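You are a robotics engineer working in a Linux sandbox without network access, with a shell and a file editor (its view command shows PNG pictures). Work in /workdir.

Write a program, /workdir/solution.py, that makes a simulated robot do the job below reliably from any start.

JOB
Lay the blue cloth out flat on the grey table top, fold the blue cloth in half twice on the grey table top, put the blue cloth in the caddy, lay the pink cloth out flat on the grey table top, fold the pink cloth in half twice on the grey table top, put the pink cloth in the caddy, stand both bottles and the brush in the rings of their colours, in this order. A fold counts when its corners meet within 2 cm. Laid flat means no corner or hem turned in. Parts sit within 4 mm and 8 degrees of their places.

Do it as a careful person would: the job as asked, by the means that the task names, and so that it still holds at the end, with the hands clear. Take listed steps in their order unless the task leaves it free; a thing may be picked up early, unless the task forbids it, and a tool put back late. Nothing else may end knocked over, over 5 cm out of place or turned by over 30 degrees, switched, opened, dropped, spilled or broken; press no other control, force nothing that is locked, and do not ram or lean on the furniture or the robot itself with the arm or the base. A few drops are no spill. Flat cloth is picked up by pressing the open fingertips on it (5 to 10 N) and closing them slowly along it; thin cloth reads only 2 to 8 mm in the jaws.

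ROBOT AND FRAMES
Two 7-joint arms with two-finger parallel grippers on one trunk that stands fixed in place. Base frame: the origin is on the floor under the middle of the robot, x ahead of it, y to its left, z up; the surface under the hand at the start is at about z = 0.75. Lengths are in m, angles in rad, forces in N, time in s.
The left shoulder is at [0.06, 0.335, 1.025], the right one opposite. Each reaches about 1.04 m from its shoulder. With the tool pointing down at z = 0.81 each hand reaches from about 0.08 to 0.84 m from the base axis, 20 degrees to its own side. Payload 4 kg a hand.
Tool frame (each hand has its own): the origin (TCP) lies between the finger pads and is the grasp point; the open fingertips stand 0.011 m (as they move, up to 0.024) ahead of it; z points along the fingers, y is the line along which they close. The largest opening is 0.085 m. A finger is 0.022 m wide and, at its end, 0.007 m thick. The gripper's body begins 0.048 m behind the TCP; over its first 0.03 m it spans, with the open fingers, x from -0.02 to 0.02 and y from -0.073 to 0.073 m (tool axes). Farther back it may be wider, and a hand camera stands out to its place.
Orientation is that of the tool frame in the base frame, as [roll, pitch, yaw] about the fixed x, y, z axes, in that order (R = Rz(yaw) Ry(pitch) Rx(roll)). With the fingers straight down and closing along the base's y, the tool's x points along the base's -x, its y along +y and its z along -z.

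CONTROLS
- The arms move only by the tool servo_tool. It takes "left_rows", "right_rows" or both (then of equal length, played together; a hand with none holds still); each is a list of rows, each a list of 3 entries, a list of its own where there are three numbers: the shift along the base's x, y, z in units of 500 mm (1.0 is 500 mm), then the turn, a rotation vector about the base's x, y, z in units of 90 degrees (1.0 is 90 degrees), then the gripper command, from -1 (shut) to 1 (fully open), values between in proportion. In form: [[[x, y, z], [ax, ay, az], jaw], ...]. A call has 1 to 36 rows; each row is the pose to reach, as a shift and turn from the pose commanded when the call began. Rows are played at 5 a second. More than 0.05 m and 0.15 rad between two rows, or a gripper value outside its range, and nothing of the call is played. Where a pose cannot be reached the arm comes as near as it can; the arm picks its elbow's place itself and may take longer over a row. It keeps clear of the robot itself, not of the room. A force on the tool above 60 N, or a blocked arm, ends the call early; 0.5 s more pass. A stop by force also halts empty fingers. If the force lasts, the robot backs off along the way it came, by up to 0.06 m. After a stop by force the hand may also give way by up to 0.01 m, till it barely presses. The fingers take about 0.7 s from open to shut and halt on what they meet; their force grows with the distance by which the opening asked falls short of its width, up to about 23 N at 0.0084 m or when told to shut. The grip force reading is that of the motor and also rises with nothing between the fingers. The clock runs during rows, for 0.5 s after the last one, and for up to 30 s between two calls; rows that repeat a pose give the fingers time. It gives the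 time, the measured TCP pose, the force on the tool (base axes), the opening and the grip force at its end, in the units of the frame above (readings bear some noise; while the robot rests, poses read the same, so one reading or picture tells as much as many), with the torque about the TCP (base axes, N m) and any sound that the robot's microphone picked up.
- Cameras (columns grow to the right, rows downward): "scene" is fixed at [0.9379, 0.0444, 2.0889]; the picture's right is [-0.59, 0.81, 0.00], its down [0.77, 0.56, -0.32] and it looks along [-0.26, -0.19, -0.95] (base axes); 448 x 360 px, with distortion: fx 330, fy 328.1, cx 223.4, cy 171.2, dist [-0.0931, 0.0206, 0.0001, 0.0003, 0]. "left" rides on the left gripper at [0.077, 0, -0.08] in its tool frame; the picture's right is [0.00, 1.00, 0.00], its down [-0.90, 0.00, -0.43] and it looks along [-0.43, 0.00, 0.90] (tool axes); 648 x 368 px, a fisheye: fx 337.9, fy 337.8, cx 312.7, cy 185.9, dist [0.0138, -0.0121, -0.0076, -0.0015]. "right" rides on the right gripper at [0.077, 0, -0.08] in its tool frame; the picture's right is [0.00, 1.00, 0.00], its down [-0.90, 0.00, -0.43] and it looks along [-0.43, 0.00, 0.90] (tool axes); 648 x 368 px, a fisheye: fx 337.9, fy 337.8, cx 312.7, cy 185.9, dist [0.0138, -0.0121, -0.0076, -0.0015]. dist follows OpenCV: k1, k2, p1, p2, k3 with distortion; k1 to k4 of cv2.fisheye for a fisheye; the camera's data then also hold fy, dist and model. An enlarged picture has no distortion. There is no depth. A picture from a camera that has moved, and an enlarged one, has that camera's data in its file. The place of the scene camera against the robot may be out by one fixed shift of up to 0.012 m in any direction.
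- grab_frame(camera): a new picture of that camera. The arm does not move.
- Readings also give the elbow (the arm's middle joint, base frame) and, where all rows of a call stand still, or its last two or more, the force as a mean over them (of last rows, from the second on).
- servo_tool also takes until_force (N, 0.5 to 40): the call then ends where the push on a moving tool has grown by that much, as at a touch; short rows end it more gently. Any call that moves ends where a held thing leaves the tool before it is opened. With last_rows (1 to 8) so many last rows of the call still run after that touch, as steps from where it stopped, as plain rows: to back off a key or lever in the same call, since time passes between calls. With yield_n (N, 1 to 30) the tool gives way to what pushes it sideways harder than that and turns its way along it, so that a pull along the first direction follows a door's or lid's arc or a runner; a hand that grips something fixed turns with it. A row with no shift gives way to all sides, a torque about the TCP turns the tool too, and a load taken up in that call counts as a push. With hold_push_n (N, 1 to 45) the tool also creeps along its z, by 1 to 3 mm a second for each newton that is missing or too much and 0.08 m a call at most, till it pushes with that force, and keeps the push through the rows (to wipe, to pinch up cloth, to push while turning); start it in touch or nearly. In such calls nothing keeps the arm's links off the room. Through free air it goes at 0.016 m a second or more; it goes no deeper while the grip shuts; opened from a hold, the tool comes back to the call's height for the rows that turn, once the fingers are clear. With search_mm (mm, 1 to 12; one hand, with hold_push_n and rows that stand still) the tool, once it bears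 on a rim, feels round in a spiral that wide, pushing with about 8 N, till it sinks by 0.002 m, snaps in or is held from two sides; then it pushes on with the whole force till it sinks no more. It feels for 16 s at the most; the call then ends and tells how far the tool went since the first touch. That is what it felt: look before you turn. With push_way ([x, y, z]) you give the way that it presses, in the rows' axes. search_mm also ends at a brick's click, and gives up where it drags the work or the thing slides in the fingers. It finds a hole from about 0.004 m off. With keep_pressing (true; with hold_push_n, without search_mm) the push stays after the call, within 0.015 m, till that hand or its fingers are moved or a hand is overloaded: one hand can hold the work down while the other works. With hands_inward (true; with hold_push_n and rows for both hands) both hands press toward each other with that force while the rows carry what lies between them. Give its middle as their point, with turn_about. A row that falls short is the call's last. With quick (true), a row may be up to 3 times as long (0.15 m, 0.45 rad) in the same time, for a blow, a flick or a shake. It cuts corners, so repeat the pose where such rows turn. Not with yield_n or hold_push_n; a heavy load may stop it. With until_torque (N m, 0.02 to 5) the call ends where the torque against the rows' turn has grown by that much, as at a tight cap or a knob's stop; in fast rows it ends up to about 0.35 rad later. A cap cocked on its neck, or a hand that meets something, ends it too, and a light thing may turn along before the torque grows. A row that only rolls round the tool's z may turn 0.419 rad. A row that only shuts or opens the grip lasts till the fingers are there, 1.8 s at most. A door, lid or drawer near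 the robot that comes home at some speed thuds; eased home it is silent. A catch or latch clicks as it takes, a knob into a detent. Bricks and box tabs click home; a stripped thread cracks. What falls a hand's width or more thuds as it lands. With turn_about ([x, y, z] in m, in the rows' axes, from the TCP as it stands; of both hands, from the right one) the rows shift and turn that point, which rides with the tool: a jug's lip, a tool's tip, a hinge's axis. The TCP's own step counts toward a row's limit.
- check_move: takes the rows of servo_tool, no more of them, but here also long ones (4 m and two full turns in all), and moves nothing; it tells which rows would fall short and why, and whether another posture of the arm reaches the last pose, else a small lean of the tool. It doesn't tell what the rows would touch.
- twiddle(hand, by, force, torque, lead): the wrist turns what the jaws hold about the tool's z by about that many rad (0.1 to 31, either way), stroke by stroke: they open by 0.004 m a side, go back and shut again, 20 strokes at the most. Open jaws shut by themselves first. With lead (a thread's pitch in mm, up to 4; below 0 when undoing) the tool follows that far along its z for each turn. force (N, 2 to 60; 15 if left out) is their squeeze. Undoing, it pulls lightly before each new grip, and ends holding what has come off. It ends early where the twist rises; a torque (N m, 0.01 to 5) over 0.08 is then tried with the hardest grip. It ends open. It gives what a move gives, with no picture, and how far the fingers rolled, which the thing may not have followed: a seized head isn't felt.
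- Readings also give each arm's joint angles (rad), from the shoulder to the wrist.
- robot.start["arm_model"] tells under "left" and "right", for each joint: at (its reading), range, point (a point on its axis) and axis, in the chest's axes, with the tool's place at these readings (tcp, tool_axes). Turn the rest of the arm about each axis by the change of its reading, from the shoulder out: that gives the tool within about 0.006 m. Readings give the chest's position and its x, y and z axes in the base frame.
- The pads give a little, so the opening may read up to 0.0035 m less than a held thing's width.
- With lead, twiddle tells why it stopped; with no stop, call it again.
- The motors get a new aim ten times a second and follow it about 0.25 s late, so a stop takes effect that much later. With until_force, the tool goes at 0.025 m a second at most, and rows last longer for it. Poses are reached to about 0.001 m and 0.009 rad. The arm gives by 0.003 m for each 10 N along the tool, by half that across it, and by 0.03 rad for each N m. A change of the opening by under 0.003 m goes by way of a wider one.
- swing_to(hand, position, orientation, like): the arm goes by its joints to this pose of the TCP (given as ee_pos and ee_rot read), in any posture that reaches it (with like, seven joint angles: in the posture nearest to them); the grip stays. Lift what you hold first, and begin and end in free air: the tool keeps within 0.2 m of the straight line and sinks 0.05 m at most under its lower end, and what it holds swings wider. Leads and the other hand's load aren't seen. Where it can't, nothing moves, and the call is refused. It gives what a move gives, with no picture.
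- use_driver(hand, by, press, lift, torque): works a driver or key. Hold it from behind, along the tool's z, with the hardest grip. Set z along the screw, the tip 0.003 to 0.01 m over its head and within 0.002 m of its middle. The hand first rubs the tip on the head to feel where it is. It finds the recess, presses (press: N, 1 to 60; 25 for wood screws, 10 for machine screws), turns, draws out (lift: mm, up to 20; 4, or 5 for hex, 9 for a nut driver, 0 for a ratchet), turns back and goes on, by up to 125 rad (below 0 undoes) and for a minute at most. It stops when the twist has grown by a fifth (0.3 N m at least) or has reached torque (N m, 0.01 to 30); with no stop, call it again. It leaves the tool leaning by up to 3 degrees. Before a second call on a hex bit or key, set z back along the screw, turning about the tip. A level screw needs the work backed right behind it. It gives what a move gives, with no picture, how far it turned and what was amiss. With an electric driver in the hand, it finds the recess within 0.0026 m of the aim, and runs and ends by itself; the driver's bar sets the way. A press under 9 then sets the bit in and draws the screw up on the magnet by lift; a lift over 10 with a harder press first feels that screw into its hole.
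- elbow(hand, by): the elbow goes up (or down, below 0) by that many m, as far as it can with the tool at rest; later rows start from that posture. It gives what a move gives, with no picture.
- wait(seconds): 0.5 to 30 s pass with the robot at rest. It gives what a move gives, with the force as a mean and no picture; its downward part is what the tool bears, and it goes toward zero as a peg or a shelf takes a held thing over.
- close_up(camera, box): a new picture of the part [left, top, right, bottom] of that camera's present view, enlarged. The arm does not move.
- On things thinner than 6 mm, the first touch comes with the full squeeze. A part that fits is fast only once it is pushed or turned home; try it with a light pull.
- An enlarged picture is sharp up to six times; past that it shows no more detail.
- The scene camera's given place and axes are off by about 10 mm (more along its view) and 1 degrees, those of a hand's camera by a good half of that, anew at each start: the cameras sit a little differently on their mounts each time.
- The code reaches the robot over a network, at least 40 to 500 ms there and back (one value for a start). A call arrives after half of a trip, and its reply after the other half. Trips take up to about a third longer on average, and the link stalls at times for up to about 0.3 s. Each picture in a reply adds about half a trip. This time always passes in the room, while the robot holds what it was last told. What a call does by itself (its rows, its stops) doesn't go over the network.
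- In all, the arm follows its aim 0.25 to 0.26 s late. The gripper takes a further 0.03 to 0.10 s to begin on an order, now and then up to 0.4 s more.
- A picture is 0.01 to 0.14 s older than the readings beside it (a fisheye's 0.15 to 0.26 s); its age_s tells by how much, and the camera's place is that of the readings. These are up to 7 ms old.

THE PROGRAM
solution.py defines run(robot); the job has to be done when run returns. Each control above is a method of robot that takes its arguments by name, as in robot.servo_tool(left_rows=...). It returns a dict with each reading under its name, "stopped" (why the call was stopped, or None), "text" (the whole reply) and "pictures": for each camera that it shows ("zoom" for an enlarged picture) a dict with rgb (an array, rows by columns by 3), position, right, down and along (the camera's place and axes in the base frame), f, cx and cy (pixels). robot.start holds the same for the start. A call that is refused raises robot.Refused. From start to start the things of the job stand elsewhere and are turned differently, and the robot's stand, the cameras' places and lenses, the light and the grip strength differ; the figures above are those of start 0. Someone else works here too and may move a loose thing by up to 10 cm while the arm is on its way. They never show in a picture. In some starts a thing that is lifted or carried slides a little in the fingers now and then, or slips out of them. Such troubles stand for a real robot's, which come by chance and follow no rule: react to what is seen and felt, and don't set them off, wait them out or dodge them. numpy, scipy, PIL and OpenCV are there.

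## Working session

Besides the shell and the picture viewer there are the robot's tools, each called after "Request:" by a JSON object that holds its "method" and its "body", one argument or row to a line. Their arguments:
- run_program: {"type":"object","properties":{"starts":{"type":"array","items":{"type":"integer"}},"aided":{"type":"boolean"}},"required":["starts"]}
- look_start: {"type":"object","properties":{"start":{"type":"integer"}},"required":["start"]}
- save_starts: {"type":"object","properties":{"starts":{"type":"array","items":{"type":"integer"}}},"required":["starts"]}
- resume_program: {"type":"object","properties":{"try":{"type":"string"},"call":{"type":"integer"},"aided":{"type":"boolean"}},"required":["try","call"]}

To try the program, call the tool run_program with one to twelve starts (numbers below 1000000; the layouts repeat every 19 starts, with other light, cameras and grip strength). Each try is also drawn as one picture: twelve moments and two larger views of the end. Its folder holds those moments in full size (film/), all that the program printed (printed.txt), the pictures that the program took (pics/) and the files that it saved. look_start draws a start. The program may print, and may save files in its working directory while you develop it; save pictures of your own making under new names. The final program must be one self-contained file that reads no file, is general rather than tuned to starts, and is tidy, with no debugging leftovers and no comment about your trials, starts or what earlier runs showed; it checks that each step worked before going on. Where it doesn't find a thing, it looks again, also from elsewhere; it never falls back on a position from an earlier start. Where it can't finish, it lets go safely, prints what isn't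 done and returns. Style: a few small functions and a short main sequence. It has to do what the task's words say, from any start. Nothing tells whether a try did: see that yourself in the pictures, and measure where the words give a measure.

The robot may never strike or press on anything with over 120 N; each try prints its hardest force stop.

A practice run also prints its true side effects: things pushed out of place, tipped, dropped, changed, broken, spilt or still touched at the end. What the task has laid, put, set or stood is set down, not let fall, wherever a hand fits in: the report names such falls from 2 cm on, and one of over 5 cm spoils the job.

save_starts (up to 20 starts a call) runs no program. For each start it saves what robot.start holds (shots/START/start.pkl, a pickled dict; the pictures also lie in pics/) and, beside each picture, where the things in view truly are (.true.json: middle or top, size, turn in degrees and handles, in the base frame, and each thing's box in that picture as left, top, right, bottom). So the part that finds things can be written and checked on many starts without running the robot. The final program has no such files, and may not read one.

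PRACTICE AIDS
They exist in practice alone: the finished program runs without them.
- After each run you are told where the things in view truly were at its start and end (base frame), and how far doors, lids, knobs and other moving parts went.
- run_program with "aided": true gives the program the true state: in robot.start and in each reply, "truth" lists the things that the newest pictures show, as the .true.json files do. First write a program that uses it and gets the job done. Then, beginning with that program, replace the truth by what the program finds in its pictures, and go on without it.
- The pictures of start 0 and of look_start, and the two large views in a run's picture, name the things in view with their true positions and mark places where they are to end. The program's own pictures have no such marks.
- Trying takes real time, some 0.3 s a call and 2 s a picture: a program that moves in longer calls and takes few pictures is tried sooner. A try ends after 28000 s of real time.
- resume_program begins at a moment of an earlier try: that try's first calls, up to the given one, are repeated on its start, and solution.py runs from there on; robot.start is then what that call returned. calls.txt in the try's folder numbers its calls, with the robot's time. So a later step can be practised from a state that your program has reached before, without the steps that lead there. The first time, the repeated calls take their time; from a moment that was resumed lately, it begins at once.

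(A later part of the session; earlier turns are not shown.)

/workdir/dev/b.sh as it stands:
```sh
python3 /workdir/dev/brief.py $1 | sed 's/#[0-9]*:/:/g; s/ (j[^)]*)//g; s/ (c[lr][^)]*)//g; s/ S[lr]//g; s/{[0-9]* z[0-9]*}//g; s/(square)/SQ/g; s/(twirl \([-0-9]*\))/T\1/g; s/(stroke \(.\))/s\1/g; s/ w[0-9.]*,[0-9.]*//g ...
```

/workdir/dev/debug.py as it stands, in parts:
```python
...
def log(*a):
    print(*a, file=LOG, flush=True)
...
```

Request:
{"method": "run_program", "body": {
  "starts": [19,20,21,22,24,25,26,27,28,30,33,35],
  "aided": true
}}

```text
start 19: the program ran to its end; ended at 464 s after 217 calls; force stops 0; side effects: none; picture: runs/079_start19/film.png
truly, at the start (base frame, m): blue cloth middle [0.459, 0.261, 0.766], its own corners [[0.471, 0.272, 0.751], [0.48, 0.179, 0.751], [0.438, 0.265, 0.786], [0.472, 0.394, 0.752]], 31% lying open; grey table top top [0.75, -0.1, 0.75], turned 90.0 degrees; caddy top [0.572, -0.365, 0.754], turned -90.0 degrees; pink cloth middle [0.72, 0.175, 0.767], its own corners [[0.639, 0.203, 0.751], [0.68, 0.13, 0.751], [0.837, 0.171, 0.752], [0.807, 0.206, 0.754]], 22% lying open; spray bottle middle [0.379, -0.553, 0.81], turned 123.0 degrees; polish bottle middle [0.619, -0.582, 0.795], turned -88.0 degrees; dusting brush middle [0.44, -0.643, 0.798], turned -67.0 degrees
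truly, at the end (base frame, m): blue cloth middle [0.387, 0.055, 0.751], its own corners [[0.335, 0.003, 0.732], [0.324, 0.0, 0.734], [0.319, 0.002, 0.737], [0.345, 0.004, 0.723]], 26% lying open; grey table top top [0.75, -0.1, 0.75], turned 90.0 degrees; caddy top [0.572, -0.365, 0.754], turned -90.0 degrees; pink cloth middle [0.676, 0.358, 0.763], its own corners [[0.718, 0.398, 0.751], [0.75, 0.317, 0.751], [0.65, 0.235, 0.752], [0.558, 0.385, 0.751]], 35% lying open; spray bottle middle [0.379, -0.553, 0.81], turned 123.0 degrees; polish bottle middle [0.619, -0.582, 0.795], turned -88.0 degrees; dusting brush middle [0.44, -0.643, 0.798], turned -67.0 degrees; panel caddy middle [0.572, -0.388, 0.77], turned -90.0 degrees
Stopped: row 1 steps farther than a row can; nothing moved. Not done: blue cloth, pink cloth, polish bottle, spray bottle, brush.

start 20: the program ran to its end; ended at 963 s after 456 calls; force stops 0; side effects: none; picture: runs/079_start20/film.png
truly, at the start (base frame, m): blue cloth middle [0.435, 0.304, 0.766], its own corners [[0.438, 0.297, 0.751], [0.404, 0.204, 0.751], [0.419, 0.311, 0.787], [0.508, 0.367, 0.751]], 28% lying open; grey table top top [0.7, -0.05, 0.75], turned 90.0 degrees; caddy top [0.522, -0.315, 0.754], turned -90.0 degrees; pink cloth middle [0.669, 0.222, 0.769], its own corners [[0.591, 0.275, 0.751], [0.611, 0.179, 0.751], [0.791, 0.217, 0.751], [0.75, 0.266, 0.763]], 22% lying open; spray bottle middle [0.401, -0.499, 0.81], turned -179.0 degrees; polish bottle middle [0.642, -0.571, 0.795], turned -23.0 degrees; dusting brush middle [0.482, -0.511, 0.798], turned -154.0 degrees; panel caddy middle [0.522, -0.338, 0.77], turned -90.0 degrees
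truly, at the end (base frame, m): blue cloth middle [0.597, -0.305, 0.758], its own corners [[0.653, -0.379, 0.755], [0.657, -0.365, 0.755], [0.656, -0.367, 0.755], [0.66, -0.368, 0.756]], 27% lying open; grey table top top [0.7, -0.05, 0.75], turned 90.0 degrees; caddy top [0.513, -0.307, 0.754], turned -92.0 degrees; pink cloth middle [0.436, -0.301, 0.757], its own corners [[0.495, -0.372, 0.756], [0.489, -0.373, 0.758], [0.498, -0.36, 0.755], [0.497, -0.363, 0.756]], 26% lying open; spray bottle middle [0.649, -0.431, 0.814], turned -179.0 degrees; polish bottle middle [0.583, -0.423, 0.799], turned -22.0 degrees; dusting brush middle [0.525, -0.42, 0.802], turned -152.0 degrees; panel caddy middle [0.512, -0.331, 0.77], turned -92.0 degrees

start 21: the program ran to its end; ended at 999 s after 493 calls; force stops 0; side effects: none; picture: runs/079_start21/film.png
truly, at the start (base frame, m): blue cloth middle [0.361, 0.481, 0.768], its own corners [[0.377, 0.495, 0.751], [0.392, 0.423, 0.761], [0.373, 0.483, 0.801], [0.404, 0.559, 0.751]], 27% lying open; grey table top top [0.65, 0.1, 0.75], turned 90.0 degrees; caddy top [0.472, -0.165, 0.754], turned -90.0 degrees; pink cloth middle [0.599, 0.326, 0.767], its own corners [[0.555, 0.405, 0.751], [0.559, 0.309, 0.751], [0.697, 0.229, 0.751], [0.672, 0.368, 0.757]], 28% lying open; spray bottle middle [0.287, -0.34, 0.81], turned -95.0 degrees; polish bottle middle [0.521, -0.364, 0.795], turned 34.0 degrees; dusting brush middle [0.481, -0.429, 0.798], turned 127.0 degrees; panel caddy middle [0.472, -0.188, 0.77], turned -90.0 degrees
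truly, at the end (base frame, m): blue cloth middle [0.554, -0.166, 0.758], its own corners [[0.613, -0.236, 0.764], [0.602, -0.233, 0.764], [0.611, -0.222, 0.755], [0.604, -0.235, 0.757]], 26% lying open; grey table top top [0.65, 0.1, 0.75], turned 90.0 degrees; caddy top [0.47, -0.163, 0.754], turned -90.0 degrees; pink cloth middle [0.391, -0.162, 0.757], its own corners [[0.455, -0.22, 0.758], [0.458, -0.22, 0.76], [0.454, -0.228, 0.759], [0.439, -0.227, 0.765]], 27% lying open; spray bottle middle [0.608, -0.28, 0.814], turned -5.0 degrees; polish bottle middle [0.545, -0.278, 0.799], turned 114.0 degrees; dusting brush middle [0.486, -0.274, 0.802], turned 128.0 degrees; panel caddy middle [0.47, -0.186, 0.77], turned -90.0 degrees

start 22: the program ran to its end; ended at 937 s after 467 calls; force stops 0; side effects: none; picture: runs/079_start22/film.png
truly, at the start (base frame, m): blue cloth middle [0.482, 0.331, 0.771], its own corners [[0.494, 0.346, 0.751], [0.488, 0.262, 0.751], [0.444, 0.346, 0.797], [0.564, 0.426, 0.751]], 27% lying open; grey table top top [0.75, 0.05, 0.75], turned 90.0 degrees; caddy top [0.572, -0.215, 0.754], turned -90.0 degrees; pink cloth middle [0.713, 0.381, 0.763], its own corners [[0.659, 0.441, 0.751], [0.67, 0.365, 0.751], [0.8, 0.276, 0.751], [0.736, 0.299, 0.771]], 24% lying open; spray bottle middle [0.405, -0.441, 0.81], turned -8.0 degrees; polish bottle middle [0.62, -0.502, 0.795], turned 30.0 degrees; dusting brush middle [0.481, -0.425, 0.798], turned 63.0 degrees; panel caddy middle [0.572, -0.238, 0.77], turned -90.0 degrees
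truly, at the end (base frame, m): blue cloth middle [0.65, -0.22, 0.758], its own corners [[0.709, -0.285, 0.76], [0.706, -0.295, 0.757], [0.697, -0.292, 0.761], [0.706, -0.277, 0.755]], 27% lying open; grey table top top [0.75, 0.05, 0.75], turned 90.0 degrees; caddy top [0.567, -0.219, 0.754], turned -93.0 degrees; pink cloth middle [0.485, -0.205, 0.757], its own corners [[0.549, -0.272, 0.76], [0.54, -0.257, 0.76], [0.552, -0.272, 0.756], [0.443, -0.175, 0.759]], 26% lying open; spray bottle middle [0.701, -0.344, 0.814], turned -6.0 degrees; polish bottle middle [0.637, -0.336, 0.799], turned 27.0 degrees; dusting brush middle [0.58, -0.333, 0.802], turned 65.0 degrees; panel caddy middle [0.566, -0.243, 0.77], turned -93.0 degrees

start 24: the program ran to its end; ended at 1103 s after 552 calls; force stops 0; side effects: none; picture: runs/079_start24/film.png
truly, at the start (base frame, m): blue cloth middle [0.425, 0.339, 0.772], its own corners [[0.422, 0.344, 0.751], [0.38, 0.24, 0.751], [0.364, 0.307, 0.775], [0.488, 0.397, 0.751]], 26% lying open; grey table top top [0.7, 0.05, 0.75], turned 90.0 degrees; caddy top [0.522, -0.215, 0.754], turned -90.0 degrees; pink cloth middle [0.648, 0.31, 0.765], its own corners [[0.597, 0.371, 0.751], [0.613, 0.289, 0.751], [0.729, 0.199, 0.751], [0.736, 0.334, 0.757]], 29% lying open; spray bottle middle [0.369, -0.431, 0.81], turned 168.0 degrees; polish bottle middle [0.559, -0.424, 0.795], turned 92.0 degrees; dusting brush middle [0.443, -0.436, 0.798], turned -8.0 degrees; panel caddy middle [0.522, -0.238, 0.77], turned -90.0 degrees
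truly, at the end (base frame, m): blue cloth middle [0.603, -0.216, 0.758], its own corners [[0.663, -0.279, 0.755], [0.668, -0.277, 0.755], [0.665, -0.278, 0.765], [0.657, -0.279, 0.755]], 27% lying open; grey table top top [0.7, 0.05, 0.75], turned 90.0 degrees; caddy top [0.522, -0.215, 0.754], turned -90.0 degrees; pink cloth middle [0.444, -0.217, 0.757], its own corners [[0.506, -0.282, 0.759], [0.505, -0.278, 0.758], [0.504, -0.28, 0.764], [0.507, -0.278, 0.759]], 24% lying open; spray bottle middle [0.661, -0.332, 0.814], turned 157.0 degrees; polish bottle middle [0.598, -0.329, 0.799], turned 92.0 degrees; dusting brush middle [0.54, -0.326, 0.802], turned -12.0 degrees; panel caddy middle [0.522, -0.238, 0.77], turned -90.0 degrees

start 25: the program ran to its end; ended at 1002 s after 454 calls; force stops 0; side effects: none; picture: runs/079_start25/film.png
truly, at the start (base frame, m): blue cloth middle [0.502, 0.325, 0.768], its own corners [[0.487, 0.328, 0.75], [0.522, 0.231, 0.751], [0.475, 0.324, 0.786], [0.547, 0.395, 0.751]], 26% lying open; grey table top top [0.8, 0.0, 0.75], turned 90.0 degrees; caddy top [0.622, -0.265, 0.754], turned -90.0 degrees; pink cloth middle [0.726, 0.272, 0.767], its own corners [[0.648, 0.303, 0.751], [0.676, 0.23, 0.751], [0.846, 0.251, 0.751], [0.802, 0.329, 0.754]], 27% lying open; spray bottle middle [0.449, -0.465, 0.81], turned -89.0 degrees; polish bottle middle [0.63, -0.497, 0.795], turned 54.0 degrees; dusting brush middle [0.521, -0.492, 0.798], turned -50.0 degrees; panel caddy middle [0.622, -0.288, 0.77], turned -90.0 degrees
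truly, at the end (base frame, m): blue cloth middle [0.703, -0.267, 0.757], its own corners [[0.766, -0.33, 0.756], [0.762, -0.329, 0.757], [0.764, -0.328, 0.762], [0.761, -0.329, 0.755]], 25% lying open; grey table top top [0.8, 0.0, 0.75], turned 90.0 degrees; caddy top [0.622, -0.265, 0.754], turned -90.0 degrees; pink cloth middle [0.546, -0.231, 0.771], its own corners [[0.606, -0.318, 0.755], [0.598, -0.324, 0.766], [0.585, -0.307, 0.76], [0.545, -0.166, 0.751]], 28% lying open; spray bottle middle [0.449, -0.465, 0.81], turned -89.0 degrees; polish bottle middle [0.63, -0.497, 0.795], turned 54.0 degrees; dusting brush middle [0.521, -0.492, 0.798], turned -50.0 degrees; panel caddy middle [0.622, -0.289, 0.77], turned -90.0 degrees
Stopped: the pink cloth is not folded in the caddy. Not done: pink cloth, polish bottle, spray bottle, brush.

start 26: the program ran to its end; ended at 786 s after 383 calls; force stops 0; side effects: none; picture: runs/079_start26/film.png
truly, at the start (base frame, m): blue cloth middle [0.349, 0.467, 0.768], its own corners [[0.352, 0.482, 0.751], [0.35, 0.39, 0.751], [0.322, 0.464, 0.79], [0.407, 0.59, 0.751]], 30% lying open; grey table top top [0.65, 0.1, 0.75], turned 90.0 degrees; caddy top [0.472, -0.165, 0.754], turned -90.0 degrees; pink cloth middle [0.603, 0.378, 0.769], its own corners [[0.514, 0.423, 0.751], [0.571, 0.344, 0.751], [0.729, 0.384, 0.751], [0.641, 0.407, 0.769]], 20% lying open; spray bottle middle [0.37, -0.355, 0.81], turned -87.0 degrees; polish bottle middle [0.556, -0.435, 0.795], turned -174.0 degrees; dusting brush middle [0.597, -0.361, 0.798], turned 16.0 degrees; panel caddy middle [0.472, -0.188, 0.77], turned -90.0 degrees
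truly, at the end (base frame, m): blue cloth middle [0.556, -0.166, 0.758], its own corners [[0.616, -0.227, 0.755], [0.615, -0.225, 0.766], [0.623, -0.224, 0.762], [0.616, -0.225, 0.764]], 26% lying open; grey table top top [0.65, 0.1, 0.75], turned 90.0 degrees; caddy top [0.472, -0.165, 0.754], turned -90.0 degrees; pink cloth middle [0.292, 0.054, 0.753], its own corners [[0.231, -0.011, 0.748], [0.236, 0.0, 0.739], [0.227, -0.005, 0.752], [0.234, -0.014, 0.75]], 26% lying open; spray bottle middle [0.37, -0.355, 0.81], turned -87.0 degrees; polish bottle middle [0.556, -0.435, 0.795], turned -174.0 degrees; dusting brush middle [0.597, -0.361, 0.798], turned 16.0 degrees; panel caddy middle [0.472, -0.188, 0.77], turned -90.0 degrees
Stopped: row 1 steps farther than a row can; nothing moved. Not done: pink cloth, polish bottle, spray bottle, brush.

start 27: the program ran to its end; ended at 434 s after 242 calls; force stops 0; side effects: none; picture: runs/079_start27/film.png
truly, at the start (base frame, m): blue cloth middle [0.363, 0.306, 0.767], its own corners [[0.393, 0.299, 0.751], [0.368, 0.232, 0.751], [0.343, 0.324, 0.782], [0.433, 0.421, 0.751]], 29% lying open; grey table top top [0.7, 0.0, 0.75], turned 90.0 degrees; caddy top [0.522, -0.265, 0.754], turned -90.0 degrees; pink cloth middle [0.664, 0.291, 0.766], its own corners [[0.612, 0.369, 0.751], [0.613, 0.274, 0.751], [0.762, 0.219, 0.751], [0.749, 0.304, 0.755]], 25% lying open; spray bottle middle [0.482, -0.472, 0.81], turned -4.0 degrees; polish bottle middle [0.414, -0.526, 0.795], turned -159.0 degrees; dusting brush middle [0.355, -0.466, 0.798], turned -165.0 degrees; panel caddy middle [0.522, -0.288, 0.77], turned -90.0 degrees
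truly, at the end (base frame, m): blue cloth middle [0.344, 0.05, 0.753], its own corners [[0.277, -0.015, 0.75], [0.276, -0.01, 0.753], [0.283, -0.012, 0.746], [0.292, -0.018, 0.75]], 28% lying open; grey table top top [0.7, 0.0, 0.75], turned 90.0 degrees; caddy top [0.522, -0.265, 0.754], turned -90.0 degrees; pink cloth middle [0.646, 0.38, 0.764], its own corners [[0.646, 0.422, 0.751], [0.735, 0.403, 0.751], [0.669, 0.421, 0.76], [0.629, 0.464, 0.751]], 24% lying open; spray bottle middle [0.482, -0.472, 0.81], turned -4.0 degrees; polish bottle middle [0.414, -0.526, 0.795], turned -159.0 degrees; dusting brush middle [0.355, -0.466, 0.798], turned -165.0 degrees; panel caddy middle [0.522, -0.288, 0.77], turned -90.0 degrees
Stopped: row 1 steps farther than a row can; nothing moved. Not done: blue cloth, pink cloth, polish bottle, spray bottle, brush.

start 28: the program ran to its end; ended at 1000 s after 447 calls; force stops 0; side effects: none; picture: runs/079_start28/film.png
truly, at the start (base frame, m): blue cloth middle [0.477, 0.29, 0.768], its own corners [[0.486, 0.304, 0.751], [0.509, 0.229, 0.756], [0.486, 0.31, 0.782], [0.515, 0.418, 0.751]], 31% lying open; grey table top top [0.75, -0.05, 0.75], turned 90.0 degrees; caddy top [0.572, -0.315, 0.754], turned -90.0 degrees; pink cloth middle [0.727, 0.277, 0.767], its own corners [[0.65, 0.295, 0.751], [0.702, 0.241, 0.751], [0.854, 0.24, 0.751], [0.782, 0.353, 0.754]], 30% lying open; spray bottle middle [0.512, -0.562, 0.81], turned 56.0 degrees; polish bottle middle [0.412, -0.576, 0.795], turned -147.0 degrees; dusting brush middle [0.664, -0.53, 0.798], turned -167.0 degrees; panel caddy middle [0.572, -0.338, 0.77], turned -90.0 degrees
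truly, at the end (base frame, m): blue cloth middle [0.654, -0.31, 0.757], its own corners [[0.716, -0.372, 0.755], [0.71, -0.379, 0.761], [0.716, -0.377, 0.758], [0.718, -0.372, 0.756]], 26% lying open; grey table top top [0.75, -0.05, 0.75], turned 90.0 degrees; caddy top [0.572, -0.317, 0.754], turned -90.0 degrees; pink cloth middle [0.495, -0.32, 0.757], its own corners [[0.56, -0.381, 0.755], [0.552, -0.382, 0.755], [0.554, -0.383, 0.759], [0.561, -0.382, 0.756]], 26% lying open; spray bottle middle [0.712, -0.436, 0.814], turned 56.0 degrees; polish bottle middle [0.648, -0.432, 0.799], turned -147.0 degrees; dusting brush middle [0.589, -0.429, 0.802], turned 153.0 degrees; panel caddy middle [0.572, -0.34, 0.77], turned -90.0 degrees

start 30: the program ran to its end; ended at 467 s after 236 calls; force stops 0; side effects: none; picture: runs/079_start30/film.png
truly, at the start (base frame, m): blue cloth middle [0.436, 0.144, 0.766], its own corners [[0.45, 0.117, 0.751], [0.409, 0.06, 0.751], [0.415, 0.149, 0.78], [0.508, 0.253, 0.751]], 31% lying open; grey table top top [0.7, -0.1, 0.75], turned 90.0 degrees; caddy top [0.522, -0.365, 0.754], turned -90.0 degrees; pink cloth middle [0.685, 0.169, 0.765], its own corners [[0.606, 0.187, 0.751], [0.673, 0.145, 0.751], [0.807, 0.158, 0.751], [0.749, 0.232, 0.756]], 26% lying open; spray bottle middle [0.375, -0.606, 0.81], turned 175.0 degrees; polish bottle middle [0.55, -0.559, 0.795], turned 77.0 degrees; dusting brush middle [0.482, -0.604, 0.798], turned -145.0 degrees; panel caddy middle [0.522, -0.388, 0.77], turned -90.0 degrees
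truly, at the end (base frame, m): blue cloth middle [0.611, -0.348, 0.765], its own corners [[0.548, -0.252, 0.765], [0.606, -0.437, 0.755], [0.636, -0.455, 0.758], [0.653, -0.437, 0.759]], 32% lying open; grey table top top [0.7, -0.1, 0.75], turned 90.0 degrees; caddy top [0.522, -0.365, 0.754], turned -90.0 degrees; pink cloth middle [0.612, 0.345, 0.765], its own corners [[0.638, 0.306, 0.751], [0.724, 0.322, 0.767], [0.556, 0.304, 0.752], [0.65, 0.381, 0.77]], 19% lying open; spray bottle middle [0.375, -0.606, 0.81], turned 175.0 degrees; polish bottle middle [0.55, -0.559, 0.795], turned 77.0 degrees; dusting brush middle [0.482, -0.604, 0.798], turned -145.0 degrees; panel caddy middle [0.522, -0.388, 0.77], turned -90.0 degrees
Stopped: the blue cloth is not folded in the caddy. Not done: blue cloth, pink cloth, polish bottle, spray bottle, brush.

start 33: the program ran to its end; ended at 1364 s after 591 calls; force stops 0; side effects: none; picture: runs/079_start33/film.png
truly, at the start (base frame, m): blue cloth middle [0.448, 0.39, 0.767], its own corners [[0.469, 0.42, 0.75], [0.461, 0.337, 0.761], [0.494, 0.379, 0.771], [0.503, 0.508, 0.751]], 30% lying open; grey table top top [0.75, 0.05, 0.75], turned 90.0 degrees; caddy top [0.572, -0.215, 0.754], turned -90.0 degrees; pink cloth middle [0.718, 0.288, 0.767], its own corners [[0.655, 0.356, 0.751], [0.69, 0.27, 0.751], [0.825, 0.217, 0.751], [0.811, 0.322, 0.754]], 24% lying open; spray bottle middle [0.409, -0.465, 0.81], turned 55.0 degrees; polish bottle middle [0.475, -0.488, 0.795], turned -49.0 degrees; dusting brush middle [0.533, -0.412, 0.798], turned 164.0 degrees; panel caddy middle [0.572, -0.238, 0.77], turned -90.0 degrees
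truly, at the end (base frame, m): blue cloth middle [0.653, -0.212, 0.757], its own corners [[0.713, -0.283, 0.767], [0.716, -0.281, 0.755], [0.717, -0.268, 0.756], [0.714, -0.269, 0.755]], 28% lying open; grey table top top [0.75, 0.05, 0.75], turned 90.0 degrees; caddy top [0.571, -0.214, 0.754], turned -91.0 degrees; pink cloth middle [0.491, -0.211, 0.758], its own corners [[0.556, -0.268, 0.755], [0.546, -0.28, 0.764], [0.553, -0.283, 0.755], [0.552, -0.267, 0.756]], 27% lying open; spray bottle middle [0.709, -0.335, 0.814], turned 58.0 degrees; polish bottle middle [0.645, -0.329, 0.799], turned -161.0 degrees; dusting brush middle [0.587, -0.327, 0.802], turned 164.0 degrees; panel caddy middle [0.571, -0.238, 0.77], turned -91.0 degrees

start 35: the program ran to its end; ended at 932 s after 478 calls; force stops 0; side effects: none; picture: runs/079_start35/film.png
truly, at the start (base frame, m): blue cloth middle [0.509, 0.434, 0.771], its own corners [[0.515, 0.445, 0.751], [0.514, 0.364, 0.754], [0.488, 0.458, 0.79], [0.587, 0.515, 0.751]], 27% lying open; grey table top top [0.8, 0.1, 0.75], turned 90.0 degrees; caddy top [0.622, -0.165, 0.754], turned -90.0 degrees; pink cloth middle [0.743, 0.467, 0.765], its own corners [[0.669, 0.495, 0.751], [0.732, 0.445, 0.751], [0.868, 0.434, 0.751], [0.806, 0.519, 0.753]], 26% lying open; spray bottle middle [0.497, -0.366, 0.81], turned -149.0 degrees; polish bottle middle [0.756, -0.383, 0.795], turned 154.0 degrees; dusting brush middle [0.595, -0.387, 0.798], turned 62.0 degrees; panel caddy middle [0.622, -0.188, 0.77], turned -90.0 degrees
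truly, at the end (base frame, m): blue cloth middle [0.701, -0.156, 0.757], its own corners [[0.768, -0.209, 0.755], [0.763, -0.225, 0.755], [0.758, -0.227, 0.756], [0.766, -0.209, 0.755]], 27% lying open; grey table top top [0.8, 0.1, 0.75], turned 90.0 degrees; caddy top [0.618, -0.159, 0.754], turned -90.0 degrees; pink cloth middle [0.54, -0.159, 0.758], its own corners [[0.601, -0.226, 0.759], [0.597, -0.212, 0.754], [0.604, -0.223, 0.755], [0.607, -0.224, 0.755]], 26% lying open; spray bottle middle [0.758, -0.277, 0.814], turned -150.0 degrees; polish bottle middle [0.695, -0.274, 0.799], turned 154.0 degrees; dusting brush middle [0.637, -0.271, 0.802], turned 62.0 degrees; panel caddy middle [0.618, -0.182, 0.77], turned -90.0 degrees
```

```bash
cd /workdir; sh dev/b.sh 079 | sed 's/ (seated[^]]*\])*)//g; s/ (short[^)]*)//g; s/ w[0-9.]*//g; s/ (front[^)]*)//; s/ e\[[^]]*\]//g'; for s in 19 26 27; do tail -8 runs/079_start$s/log.txt | cut -c1-200; done
```

```text
079_start19 (v1) 
  pink t=37 4:24 
  blue t=71 6:32 7:36 12:36 17:36 18:62 19:100 20:100 SQ 21:100 22:100 31:51{F1 5,4} s2 s1 32:51{F1 5,4} 33:51{F1 7,3} 40:26{F2 10} s1 42:26{F2 10} T-89 46:26{F2 15} (STOPPED row 1 steps farther than a row can; nothing moved)
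079_start20 (v1) 
  pink t=35 4:23 
  blue t=67 6:28 8:31 14:31 20:31 21:78 T83 22:75 23:80 24:80 SQ 25:99 26:100 33:50{F1 3,4} s2 s1 34:50{F1 3,4} 35:51{F1 3,5} 42:26{F2 10} s1 44:27{F2 10} T-86 48:27{F2 10} 49:28{F2 15} 
  pink t=480 52:35 53:35 54:95 55:100 SQ 56:100 57:100 66:51{F1 5,1} s2 s1 67:51{F1 4,1} 68:52{F1 5,2} 75:27{F2 10} s1 77:27{F2 12} T-87 81:27{F2 12} 82:27{F2 16} !#402 seat_part r m27  (search 2.6) !#426 seat_part r m25  it sank and bears again, or (search 2.6) !#450 seat_part r m27  (search 3.0)
079_start21 (v0) 
  pink t=30 4:30 
  blue t=57 6:28 8:33 14:34 20:33 22:43 23:86 24:87 SQ SOUND the right forearm leant on something, up to 15 N 25:99 26:99 35:49{F1 10,13} s2 s1 36:50{F1 5,8} 37:50{F1 6,9} 44:26{F2 11} s1 46:26{F2 11} T-88 50:26{F2 12} 51:26{F2 17} 
  pink t=459 54:21 56:20 58:32 T-41 59:36 61:45 T-58 62:45 63:80 64:81 SQ 65:99 66:99 75:50{F1 7,12} s2 s1 76:51{F1 10,8} 77:51{F1 9,9} 84:26{F2 21} 86:26{F2 21} T-84 90:26{F2 21} 91:27{F2 21} !#446 seat_part r m25  it sank and bears again, or (search 3.0) !#468 travel r m24  !#486 seat_part r m25  it sank and bears again, or (search 1.9)
079_start22 (v1) 
  pink t=33 4:27 
  blue t=64 6:28 7:34 12:34 17:34 18:75 T-29 19:73 20:99 21:99 SQ 22:100 23:100 32:51{F1 15,9} s2 33:51{F1 15,7} 34:51{F1 16,8} 41:27{F2 11} s1 43:27{F2 11} T-92 47:27{F2 10} 48:27{F2 19} 
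  pink t=442 51:37 53:38 54:67 55:99 56:100 SQ 57:100 58:100 69:52{F1 25,9} s2 s1 70:52{F1 21,9} 71:53{F1 21,9} 78:26 s1 80:26 T-88 84:26 85:27 !#416 seat_part r m29  it sank and bears again, or (search 2.2) !#440 seat_part r m24  (search 8.7) !#461 seat_part r m25  (search 2.0)
079_start24 (v1) 
  pink t=32 4:30 
  blue t=63 6:27 8:30 14:30 20:30 26:30 27:52 28:55 29:94 s1 30:96 31:97 SQ 32:100 33:100 44:51{F1 17,6} s2 45:51{F1 17,6} 46:52{F1 19,8} 55:26{F2 17} s1 57:26{F2 17} T-94 61:26{F2 18} 62:26{F2 13} 
  pink t=528 65:17 67:33 68:99 69:100 SQ 70:100 s0 s2 71:100 72:100 SQ 73:100 s1 s3 74:100 75:100 SQ 76:100 s2 77:100 78:100 89:52{F1 4,10} s2 90:52{F1 3,10} 91:52{F1 4,9} 98:27{F2 7} s1 100:27{F2 8} T-89 104:27{F2 9} 105:27{F2 7}
079_start25 (v0) 
  pink t=40 4:28 
  blue t=74 6:28 8:33 14:33 20:34 21:49 22:51 T64 23:50 24:88 25:89 SQ 26:100 27:100 38:50{F1 13,7} s2 s1 39:50{F1 12,3} !#188 drag l m84  !#188 drag r m100  41:50{F1 12,1} 42:50{F1 13,1} 49:26{F2 7} s1 51:26{F2 5} T-91 55:26{F2 9} 56:25{F2 8} 
  pink t=585 59:23 61:28 62:68 63:99 s1 64:99 65:99 SQ 66:100 67:100 78:52{F1 16,12} s2 s1 79:52{F1 16,14} !#378 drag l m91  !#378 drag r m108  81:52{F1 15,14} 82:53{F1 17,17} 91:28{F2 24} s1 93:28{F2 25} T-86 97:28{F2 24} 98:30 (AGAIN) (STOPPED the pink cloth is not folded in the caddy)
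079_start26 (v1) 
  pink t=30 4:21 
  blue t=58 6:31 7:40 12:40 17:40 18:86 19:93 20:95 SQ 21:100 22:100 33:51{F1 4,23} s2 s1 34:51{F1 4,13} 35:51{F1 4,15} 42:26{F2 11} 44:26{F2 11} T-88 48:26{F2 16} 49:25{F2 11} 
  pink t=442 52:24 54:28 T-78 55:28 56:65 57:96 58:96 SQ 59:100 60:100 67:51{F1 22,5} s2 68:51{F1 8,5} 69:51{F1 9,5} 76:27{F2 12} 78:27{F2 12} T-84 82:27{F2 14} (STOPPED row 1 steps farther than a row can; nothing moved)
079_start27 (v1) 
  pink t=30 4:25 
  blue t=55 6:29 7:36 12:36 17:36 22:36 23:75 T83 24:73 25:81 26:81 SQ 27:100 28:100 39:52{F1 2,13} s2 s1 40:52{F1 2,13} 41:52{F1 2,13} 48:27{F2 17} s1 50:27{F2 17} T-86 54:27{F2 17} (STOPPED row 1 steps farther than a row can; nothing moved)
079_start28 (v1) 
  blue t=39 4:31 5:38 10:38 16:39 17:98 18:100 SQ 19:100 20:100 27:52{F1 1,5} s2 s1 28:52{F1 1,5} 29:53{F1 1,5} 36:27{F2 9} s1 38:27{F2 9} T-88 42:27{F2 11} 43:27{F2 13} 
  pink t=441 46:32 48:28 T-83 49:29 50:71 T-82 51:70 52:100 53:100 SQ 54:100 55:100 66:52{F1 5,5} s2 s1 67:52{F1 5,5} 68:52{F1 5,5} 75:28{F2 10} s1 77:28{F2 9} T-90 81:28{F2 9} 82:27{F2 8} !#421 seat_part r m24  it sank and bears again, or (search 2.2)
079_start30 (v0) 
  pink t=33 4:26 
  blue t=60 6:30 7:36 12:36 17:39 18:76 T-88 19:76 20:100 s2 21:100 22:100 SQ 23:100 s3 24:100 25:100 32:54{F1 8,30} s2 s1 33:54{F1 11,30} 34:54{F1 12,31} 41:28{F2 25} s1 43:28{F2 24} T-90 47:27{F2 25} 48:34 (AGAIN) (STOPPED the blue cloth is not folded in the caddy)
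079_start33 (v0) 
  pink t=38 4:28 
  blue t=67 6:34 7:36 12:36 18:34 19:31 20:65 21:81 22:99 23:99 SQ 24:100 25:100 26:100 33:51{F1 16,6} s2 34:51{F1 16,8} 35:51{F1 18,7} 42:27{F2 12} s1 44:27{F2 10} T-87 48:26{F2 12} 49:28{F2 19} 
  pink t=579 52:35 54:25 T-45 55:23 57:40 59:39 61:38 62:40 64:39 T-41 65:39 66:70 T90 67:77 68:96 s0 s2 69:98 70:98 SQ 71:100 72:99 81:50{F1 13,5} s2 s1 82:50{F1 5,5} 83:50{F1 8,6} 92:27{F2 12} s1 94:27{F2 12} T-82 98:27{F2 13} 99:28{F2 19} !#561 seat_part r m23  (search 1.9) !#585 seat_part r m25  it sank and bears again, or (search 2.5)
079_start35 (v0) 
  pink t=36 4:28 
  blue t=67 6:29 7:45 12:45 17:43 19:50 20:98 21:99 SQ !#112 let_go l m39  !#112 let_go r m37  22:100 23:100 34:51{F1 6,9} s2 s1 35:51{F1 6,3} SOUND the left forearm leant on something, up to 59 N !#165 drag l m159 : the armas blocked (hand  !#165 drag r m116 : the armas blocked (hand  SOUND the left forearm leant on something, up to 13 N !#166 drag l m29 the armas blocked (forearm !#166 drag r m29 the armas blocked (forearm !#167 travel r m247  !#167 travel l m336  37:51{F1 6,2} 38:51{F1 6,3} 45:26{F2 7} s1 47:26{F2 7} T-90 51:26{F2 9} 52:28{F2 21} 
  pink t=469 55:28 56:28 58:45 59:94 s1 60:95 61:97 SQ !#302 let_go l m38  !#302 let_go r m38  62:99 63:99 74:50{F1 17,13} s2 75:50{F1 12,13} 76:50{F1 13,13} 85:27{F2 10} s1 87:27{F2 10} T-90 91:27{F2 11} 92:27{F2 15} !#453 seat_part r m23  (search 2.9)
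NOTE jut 18 18
   #210 t=447 w865 travel right 0.343 0.056 0.771 -90 27 -0 0.038 miss 3 w 0.0379 F [-0.2, -0.4, -1.9] q 0.7 0.9 -0.9 2.0 1.5 1.1 -0.9 elb -0.13  
   #211 t=448 w867 gather right 0.343 0.056 0.742 -90 27 -0 0.038 miss 1 w 0.0379 F [-0.1, 0.2, 1.5] q 0.7 1.0 -0.9 2.0 1.5 1.1 -0.9 elb -0.11  
NOTE STOPPED row 1 steps farther than a row can; nothing moved
   #213 t=454 w890 let_go_safely right 0.355 0.057 0.760 -90 28 0 0.000 miss 10 w 0.0034 F [-8.1, -1.9, 5.7] q 0.7 1.0 -0.9 2.0 1.5 1.1 -0.9 elb -0.12 NOTOK in row 1 (right hand): the force on the too
   #214 t=457 w899 let_go_safely right 0.350 0.059 0.752 -90 28 1 0.060 miss 2 w 0.0604 F [-0.5, -0.3, -0.5] q 0.7 1.0 -0.9 2.0 1.5 1.1 -0.9 elb -0.12  
   #215 t=460 w902 travel right 0.520 -0.330 1.010 -150 0 0 0.085 miss 6 w 0.0854 F [-0.1, 0.3, -0.3] q -0.7 0.7 -1.2 1.4 0.6 1.5 -0.0 elb -0.50  
  SWING {'hand': 'right', 'position': [0.52, -0.32999999999999996, 1.034], 'orientation': [3.141592653589793, 4.440892098500626e-16, 0.5235987755982989], 'like': [0.3, 0.4, 0.1, 1.4, 0, 1.35, 0.174532
NOTE jut 20 19
   #376 t=766 w1535 travel right 0.243 0.055 0.771 -90 27 0 0.039 miss 4 w 0.0385 F [-0.8, -0.1, -0.7] q 1.0 0.8 -0.7 2.1 1.3 1.0 -1.1 elb -0.08  
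   #377 t=767 w1537 gather right 0.243 0.055 0.742 -90 27 0 0.039 miss 1 w 0.0387 F [-0.7, -0.6, 4.3] q 1.0 0.9 -0.7 2.1 1.4 1.0 -1.1 elb -0.06  
NOTE STOPPED row 1 steps farther than a row can; nothing moved
   #379 t=778 w1564 let_go_safely right 0.255 0.056 0.760 -90 28 0 0.000 miss 7 w 0.0038 F [0.2, -1.6, 5.6] q 1.0 0.9 -0.7 2.1 1.4 1.0 -1.1 elb -0.07 NOTOK in row 1 (right hand): the force on the tool
   #380 t=780 w1569 let_go_safely right 0.255 0.055 0.753 -90 28 0 0.060 miss 1 w 0.0602 F [0.3, 0.5, 0.7] q 1.0 0.9 -0.7 2.1 1.4 1.0 -1.1 elb -0.07  
   #381 t=783 w1570 travel right 0.520 -0.173 1.010 -150 0 0 0.085 miss 4 w 0.0849 F [0.4, 1.1, 0.2] q -0.1 0.5 -0.8 1.3 0.4 1.4 -0.1 elb -0.36  
  SWING {'hand': 'right', 'position': [0.52, -0.1725519276477925, 1.034], 'orientation': [3.141592653589793, 4.440892098500626e-16, 0.5235987755982989], 'like': [0.3, 0.4, 0.1, 1.4, 0, 1.35, 0.1745329
NOTE jut 16 16
   #235 t=419 w775 travel right 0.294 0.050 0.772 -90 27 -0 0.036 miss 3 w 0.0356 F [0.5, 0.8, -0.3] q 0.8 0.9 -0.9 2.0 1.4 1.2 -1.0 elb -0.11  
   #236 t=420 w777 gather right 0.294 0.050 0.743 -90 27 -0 0.036 miss 2 w 0.036 F [1.1, 0.8, 3.2] q 0.8 1.0 -0.8 2.0 1.5 1.1 -1.1 elb -0.09  
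NOTE STOPPED row 1 steps farther than a row can; nothing moved
   #238 t=426 w797 let_go_safely right 0.306 0.051 0.760 -90 12 -0 0.000 miss 1 w 0.0038 F [-0.3, -0.1, 1.0] q 0.5 0.9 -1.0 1.9 1.2 1.0 -0.6 elb -0.17  
   #239 t=428 w801 let_go_safely right 0.306 0.051 0.760 -90 12 -0 0.060 miss 1 w 0.0601 F [-0.2, -0.7, -0.5] q 0.5 0.9 -1.0 1.9 1.2 1.0 -0.6 elb -0.17  
   #240 t=430 w803 travel right 0.520 -0.271 1.010 -150 0 0 0.085 miss 5 w 0.0854 F [0.2, 0.4, -0.3] q -0.5 0.7 -1.2 1.4 0.6 1.5 -0.2 elb -0.47  
  SWING {'hand': 'right', 'position': [0.52, -0.27060958721852385, 1.034], 'orientation': [3.141592653589793, 4.440892098500626e-16, 0.5235987755982989], 'like': [0.3, 0.4, 0.1, 1.4, 0, 1.35, 0.174532
```

```bash
cd /workdir; cat > dev/lay.py <<'EOF'
# per cloth go: layer positions (A base, B, C, D top) relative to their mean, in the pack frame (u: out across the F2 far side, v: out across the hems side)
import sys,re,glob,numpy as np
P=r'\[\[[^\[\]]*\], \[[^\[\]]*\], \[[^\[\]]*\], \[[^\[\]]*\]\]'
f=lambda v:','.join('%.0f'%x for x in v).replace('-0','0'); S=[]
for n in sys.argv[1:]:
  for d in sorted(glob.glob(f'/workdir/runs/{n}*')):
    stage=0;fold=False;half=[];v='0';wd=''
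    for l in open(d+'/log.txt'):
        w=l.split()
        if 'NOTE variant' in l: v=w[2]
        if l.startswith('HALF'): fold=True; half.append(w[1:])
        if l.startswith('WIDTHS'): wd=l[7:].strip()
        if len(w)>8 and w[3]=='stow': stage=3
        if l.startswith('SEEN'):
            m=re.findall(P,l)
            if not m: continue
            c=np.array(eval(m[-1]))*1000
            if fold:
                mv=c[:,0]-prev[:,0]>50
                if float(w[6])>.4:
                    m1=mv; stage=1; s=f'{d.split("start")[-1]}:{w[1][1:]} v{v} '
                    for h,sg in (('left',1),('right',-1)):
                        mine=(c[:,1]-c[:,1].mean())*sg>0
                        if (mine&mv).sum()==1 and (mine&~mv).sum()==1: s+=h[0]+'['+' '.join('/'.join(x[1:3]) for x in half if x[0]==h)+']'+f((c[mine&mv]-c[mine&~mv])[0]*[1,sg,1])+' '
                else:
                    order=np.argsort(np.where(mv,3-m1,m1)); stage=2
            if stage==2 and np.ptp(c[:,0])<60 and (fold or abs(c[:,0].mean()-prev[:,0].mean())<20): r=(c[order]-c[order][0])*[1,-1,1]; 
            if stage==3:
                q=(c[order]-c[order][0])*[1,-1,1]; stage=0
                print(s,'\n      F2',' '.join(map(f,r[1:])),'w',wd,'-> stowed',' '.join(map(f,q[1:])),'k'+w[1][1:])
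                if abs(q).max()<40: S.append((q-r)[1:])
            prev=c;fold=False;half=[]
print(np.mean(S,0).round(1),np.std(S,0).round(1))
EOF
python3 dev/lay.py 079; grep -n "#1[56][0-9] " runs/079_start35/log.txt | sed -n '8,40p' | cut -c1-175
```

```text
20:033 v1 l[130/17 129/4]0,-3,1 r[135/19 125/2]-4,-1,0  
      F2 1,-2,0 6,-3,1 -1,4,2 w [0.0026] -> stowed -1,3,0 4,3,1 -3,15,0 k049
20:066 v1 l[129/17 129/7 128/0]-1,0,1 r[145/24 131/0 132/0]-3,0,4  
      F2 0,-1,1 -1,7,0 -6,9,2 w [0.0028] -> stowed -1,3,1 -2,12,1 -9,13,3 k082
21:035 v0 l[127/22 131/15 129/2]-2,-3,13 r[123/18 123/18 123/18]-6,-8,1  
      F2 -2,5,0 4,5,3 -4,-1,7 w [0.003] -> stowed -7,13,2 2,13,9 -10,11,9 k051
21:075 v0 l[140/22 134/6 129/2]-5,4,2 r[130/24 132/11 132/0]-10,1,6  
      F2 3,-8,-2 0,-1,0 -15,0,4 w [0.0027] -> stowed 3,0,2 0,8,1 -16,7,7 k091
22:032 v1 l[130/18 132/6 133/1]1,6,7 r[130/22 131/12 126/1]-2,-8,13  
      F2 4,2,3 5,8,5 -4,4,5 w [0.003] -> stowed 3,8,5 0,18,2 -9,15,7 k048
22:069 v1 l[129/22 130/19 131/17 130/8]-19,-7,15 r[131/17 131/4 130/1 129/2]-1,5,7  
      F2 4,2,3 5,8,5 -4,4,5 w [0.0022] -> stowed -13,-15,4 -3,0,4 -114,-92,3 k085
24:044 v1 l[127/23 129/19 127/12 127/12]-4,5,0 r[131/21 131/7 130/4 131/4]10,-13,4  
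      F2 7,-3,-1 16,-5,-1 9,-6,8 w [0.0027] -> stowed 6,0,0 12,-2,0 8,-1,10 k062
24:089 v1 l[129/14 130/4 130/-1 129/-0]0,3,2 r[130/15 127/12 128/12 128/14]-6,-6,6  
      F2 2,0,1 4,-7,0 1,-3,5 w [0.0028] -> stowed 1,4,1 3,0,1 -1,2,6 k105
25:038 v0 l[129/20 129/12 129/13 129/14]-6,3,2 r[127/16 129/10 128/4 128/4]3,-11,6  
      F2 2,-2,1 -1,0,1 -1,0,5 w [0.0034] -> stowed 5,1,1 1,0,2 3,-1,7 k056
25:078 v0 l[130/25 131/18 133/17 125/4]12,2,0 r[128/19 124/11 119/11 115/19]15,-4,0  
      F2 2,19,0 0,21,7 4,-3,4 w [0.0021] -> stowed 61,152,4 53,158,15 40,141,9 k098
26:033 v1 l[127/13 130/9 129/5 130/6]-14,-11,14 r[130/17 128/6 128/0 128/-0]-3,-3,1  
      F2 -4,-1,8 1,-1,9 -4,2,10 w [0.0036] -> stowed 0,-2,9 7,-3,7 -1,-2,11 k049
28:027 v1 l[132/15 134/3]-4,2,2 r[134/19 134/1]0,-1,0  
      F2 4,-4,1 3,2,2 -2,3,3 w [0.0028] -> stowed 2,0,1 0,5,3 -7,8,6 k043
28:066 v1 l[132/19 133/3 131/1 131/1]-2,5,1 r[133/21 128/6 129/7 127/5]0,-5,0  
      F2 5,-1,0 7,2,1 -1,5,2 w [0.003] -> stowed 7,-1,0 8,0,1 1,2,4 k082
30:032 v0 l[116/13 123/18]8,-2,0 r[120/19 118/18]27,-14,-2  
      F2 0,13,4 3,12,6 2,-11,3 w [0.0026] -> stowed 58,185,-10 88,203,-7 105,185,-6 k048
33:033 v0 l[123/8 125/10]-2,6,0 r[125/13 125/12]-8,-1,14  
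      F2 5,-6,0 6,1,0 2,2,6 w [0.0028] -> stowed 3,-1,1 2,13,0 -2,14,12 k049
33:081 v0 l[143/27 140/8 135/5]-5,-1,1 r[124/18 124/17 124/16]-1,-6,12  
      F2 -3,-4,1 -1,8,1 -7,2,8 w [0.0031] -> stowed -5,0,1 -3,16,0 -11,12,9 k099
35:034 v0 r[131/20 132/8 132/2 131/2]4,-5,1  
      F2 0,2,0 0,4,1 -4,5,3 w [0.0029] -> stowed -3,1,0 -5,17,0 -10,19,1 k052
35:074 v0 l[134/22 135/9 135/8 133/5]-7,6,14 r[131/18 130/3 130/-0 129/-0]2,-9,9  
      F2 7,7,0 9,5,0 4,8,3 w [0.0026] -> stowed 7,11,1 9,11,1 4,14,5 k092
[[-0.7  3.7  0.8]
 [-1.3  5.7  0.4]
 [-2.   6.3  1.6]] [[2.2 2.6 1.1]
 [2.8 4.5 1.9]
 [3.1 5.4 1.9]]
252:   #157 t=311 w609 travel left 0.520 0.362 1.010 250 0 0 0.085 miss 11 w 0.0849 F [0.2, 0.1, -0.1] q 0.4 0.4 0.8 1.5 -0.3 1.4 -0.9 elb 0.26  
254:   #158 t=313 w612 stroke_corner right 0.656 -0.021 0.757 -293 0 0 0.000 miss 1 w 0.0 F [-0.6, 0.6, 0.7] q 0.8 1.3 1.3 0.8 -1.2 1.5 -2.0 elb -0.03  
255:   #159 t=316 w622 stroke_corner right 0.656 -0.021 0.757 -293 0 0 0.000 miss 6 w 0.0 F [-0.8, -0.7, 5.7] q 0.8 1.3 1.3 0.8 -1.2 1.5 -2.0 elb -0.03  
256:   #160 t=321 w626 travel right 0.605 0.060 1.048 -90 2 17 0.085 miss 11 w 0.0853 F [0.5, -0.5, 0.4] q 0.2 1.0 -1.2 0.7 0.8 1.6 0.7 elb -0.27  
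257:   #162 pic 35 right
259:SEEN k035 #162 t=322 blue cover 0.51 [[130, 262, 129, 265], [2, 1, 1, 3], 4] [[0.707, 0.233, 0.752], [0.663, -0.021, 0.752], [0.659, -0.026, 0.751], [0.71, 0.234, 0.751]] 
260:   #163 t=324 w630 travel left 0.638 0.228 0.774 259 -0 -2 0.075 miss 2 w 0.075 F [0.0, -0.1, 0.4] q 0.5 1.0 0.7 1.3 -0.6 1.1 -1.1 elb 0.18  
261:   #163 t=324 w630 travel right 0.597 0.007 0.774 -101 0 2 0.075 miss 1 w 0.0757 F [0.1, -0.2, 0.3] q 0.2 1.2 -1.0 1.1 0.9 1.3 0.3 elb -0.27  
262:   #164 t=326 w632 drag left 0.638 0.228 0.744 259 -0 -2 0.075 miss 1 w 0.075 F [0.1, 0.4, 0.0] q 0.5 1.0 0.6 1.3 -0.7 1.0 -1.1 elb 0.17  
263:   #164 t=326 w632 drag right 0.597 0.007 0.744 -101 0 2 0.075 miss 1 w 0.0757 F [0.5, -0.5, 0.0] q 0.2 1.2 -1.0 1.1 0.9 1.2 0.3 elb -0.27  
265:   #165 t=330 w648 drag left 0.635 0.030 0.744 179 -2 0 0.075 miss 159 w 0.075 F [-0.9, -0.7, -0.4] q 0.3 1.3 0.4 0.5 -0.4 1.4 -0.3 elb 0.20 NOTOK in row 18 (right hand): 
266:   #165 t=330 w648 drag right 0.410 0.032 0.744 -181 2 -0 0.075 miss 116 w 0.074 F [0.4, 0.7, 6.6] q 0.5 1.1 -0.6 1.2 0.7 1.1 -1.1 elb -0.16 NOTOK in row 18 (right hand): 
269:   #166 t=331 w651 drag left 0.739 0.150 0.781 188 -1 -1 0.075 miss 29 w 0.075 F [0.0, 0.3, -0.6] q 0.3 1.3 0.4 0.5 -0.4 1.4 -0.3 elb 0.20 NOTOK in row 1 (left hand): the 
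270:   #166 t=331 w651 drag right 0.512 0.090 0.772 -175 2 -1 0.075 miss 29 w 0.0729 F [0.3, -0.6, 1.6] q 0.5 1.1 -0.6 1.2 0.7 1.1 -1.1 elb -0.16 NOTOK in row 1 (left hand): t
272:   #167 t=333 w658 travel right 0.523 -0.015 1.050 -90 -0 15 0.085 miss 247 w 0.0754 F [0.3, 0.1, 0.2] q 0.3 1.2 -1.1 1.1 1.0 1.4 -1.2 elb -0.21 NOTOK 
273:   #167 t=333 w658 travel left 0.520 0.362 1.010 250 0 0 0.085 miss 336 w 0.075 F [-0.5, 0.4, -0.2] q 0.3 1.1 0.2 0.5 -0.2 1.5 -0.3 elb 0.22 NOTOK 
```

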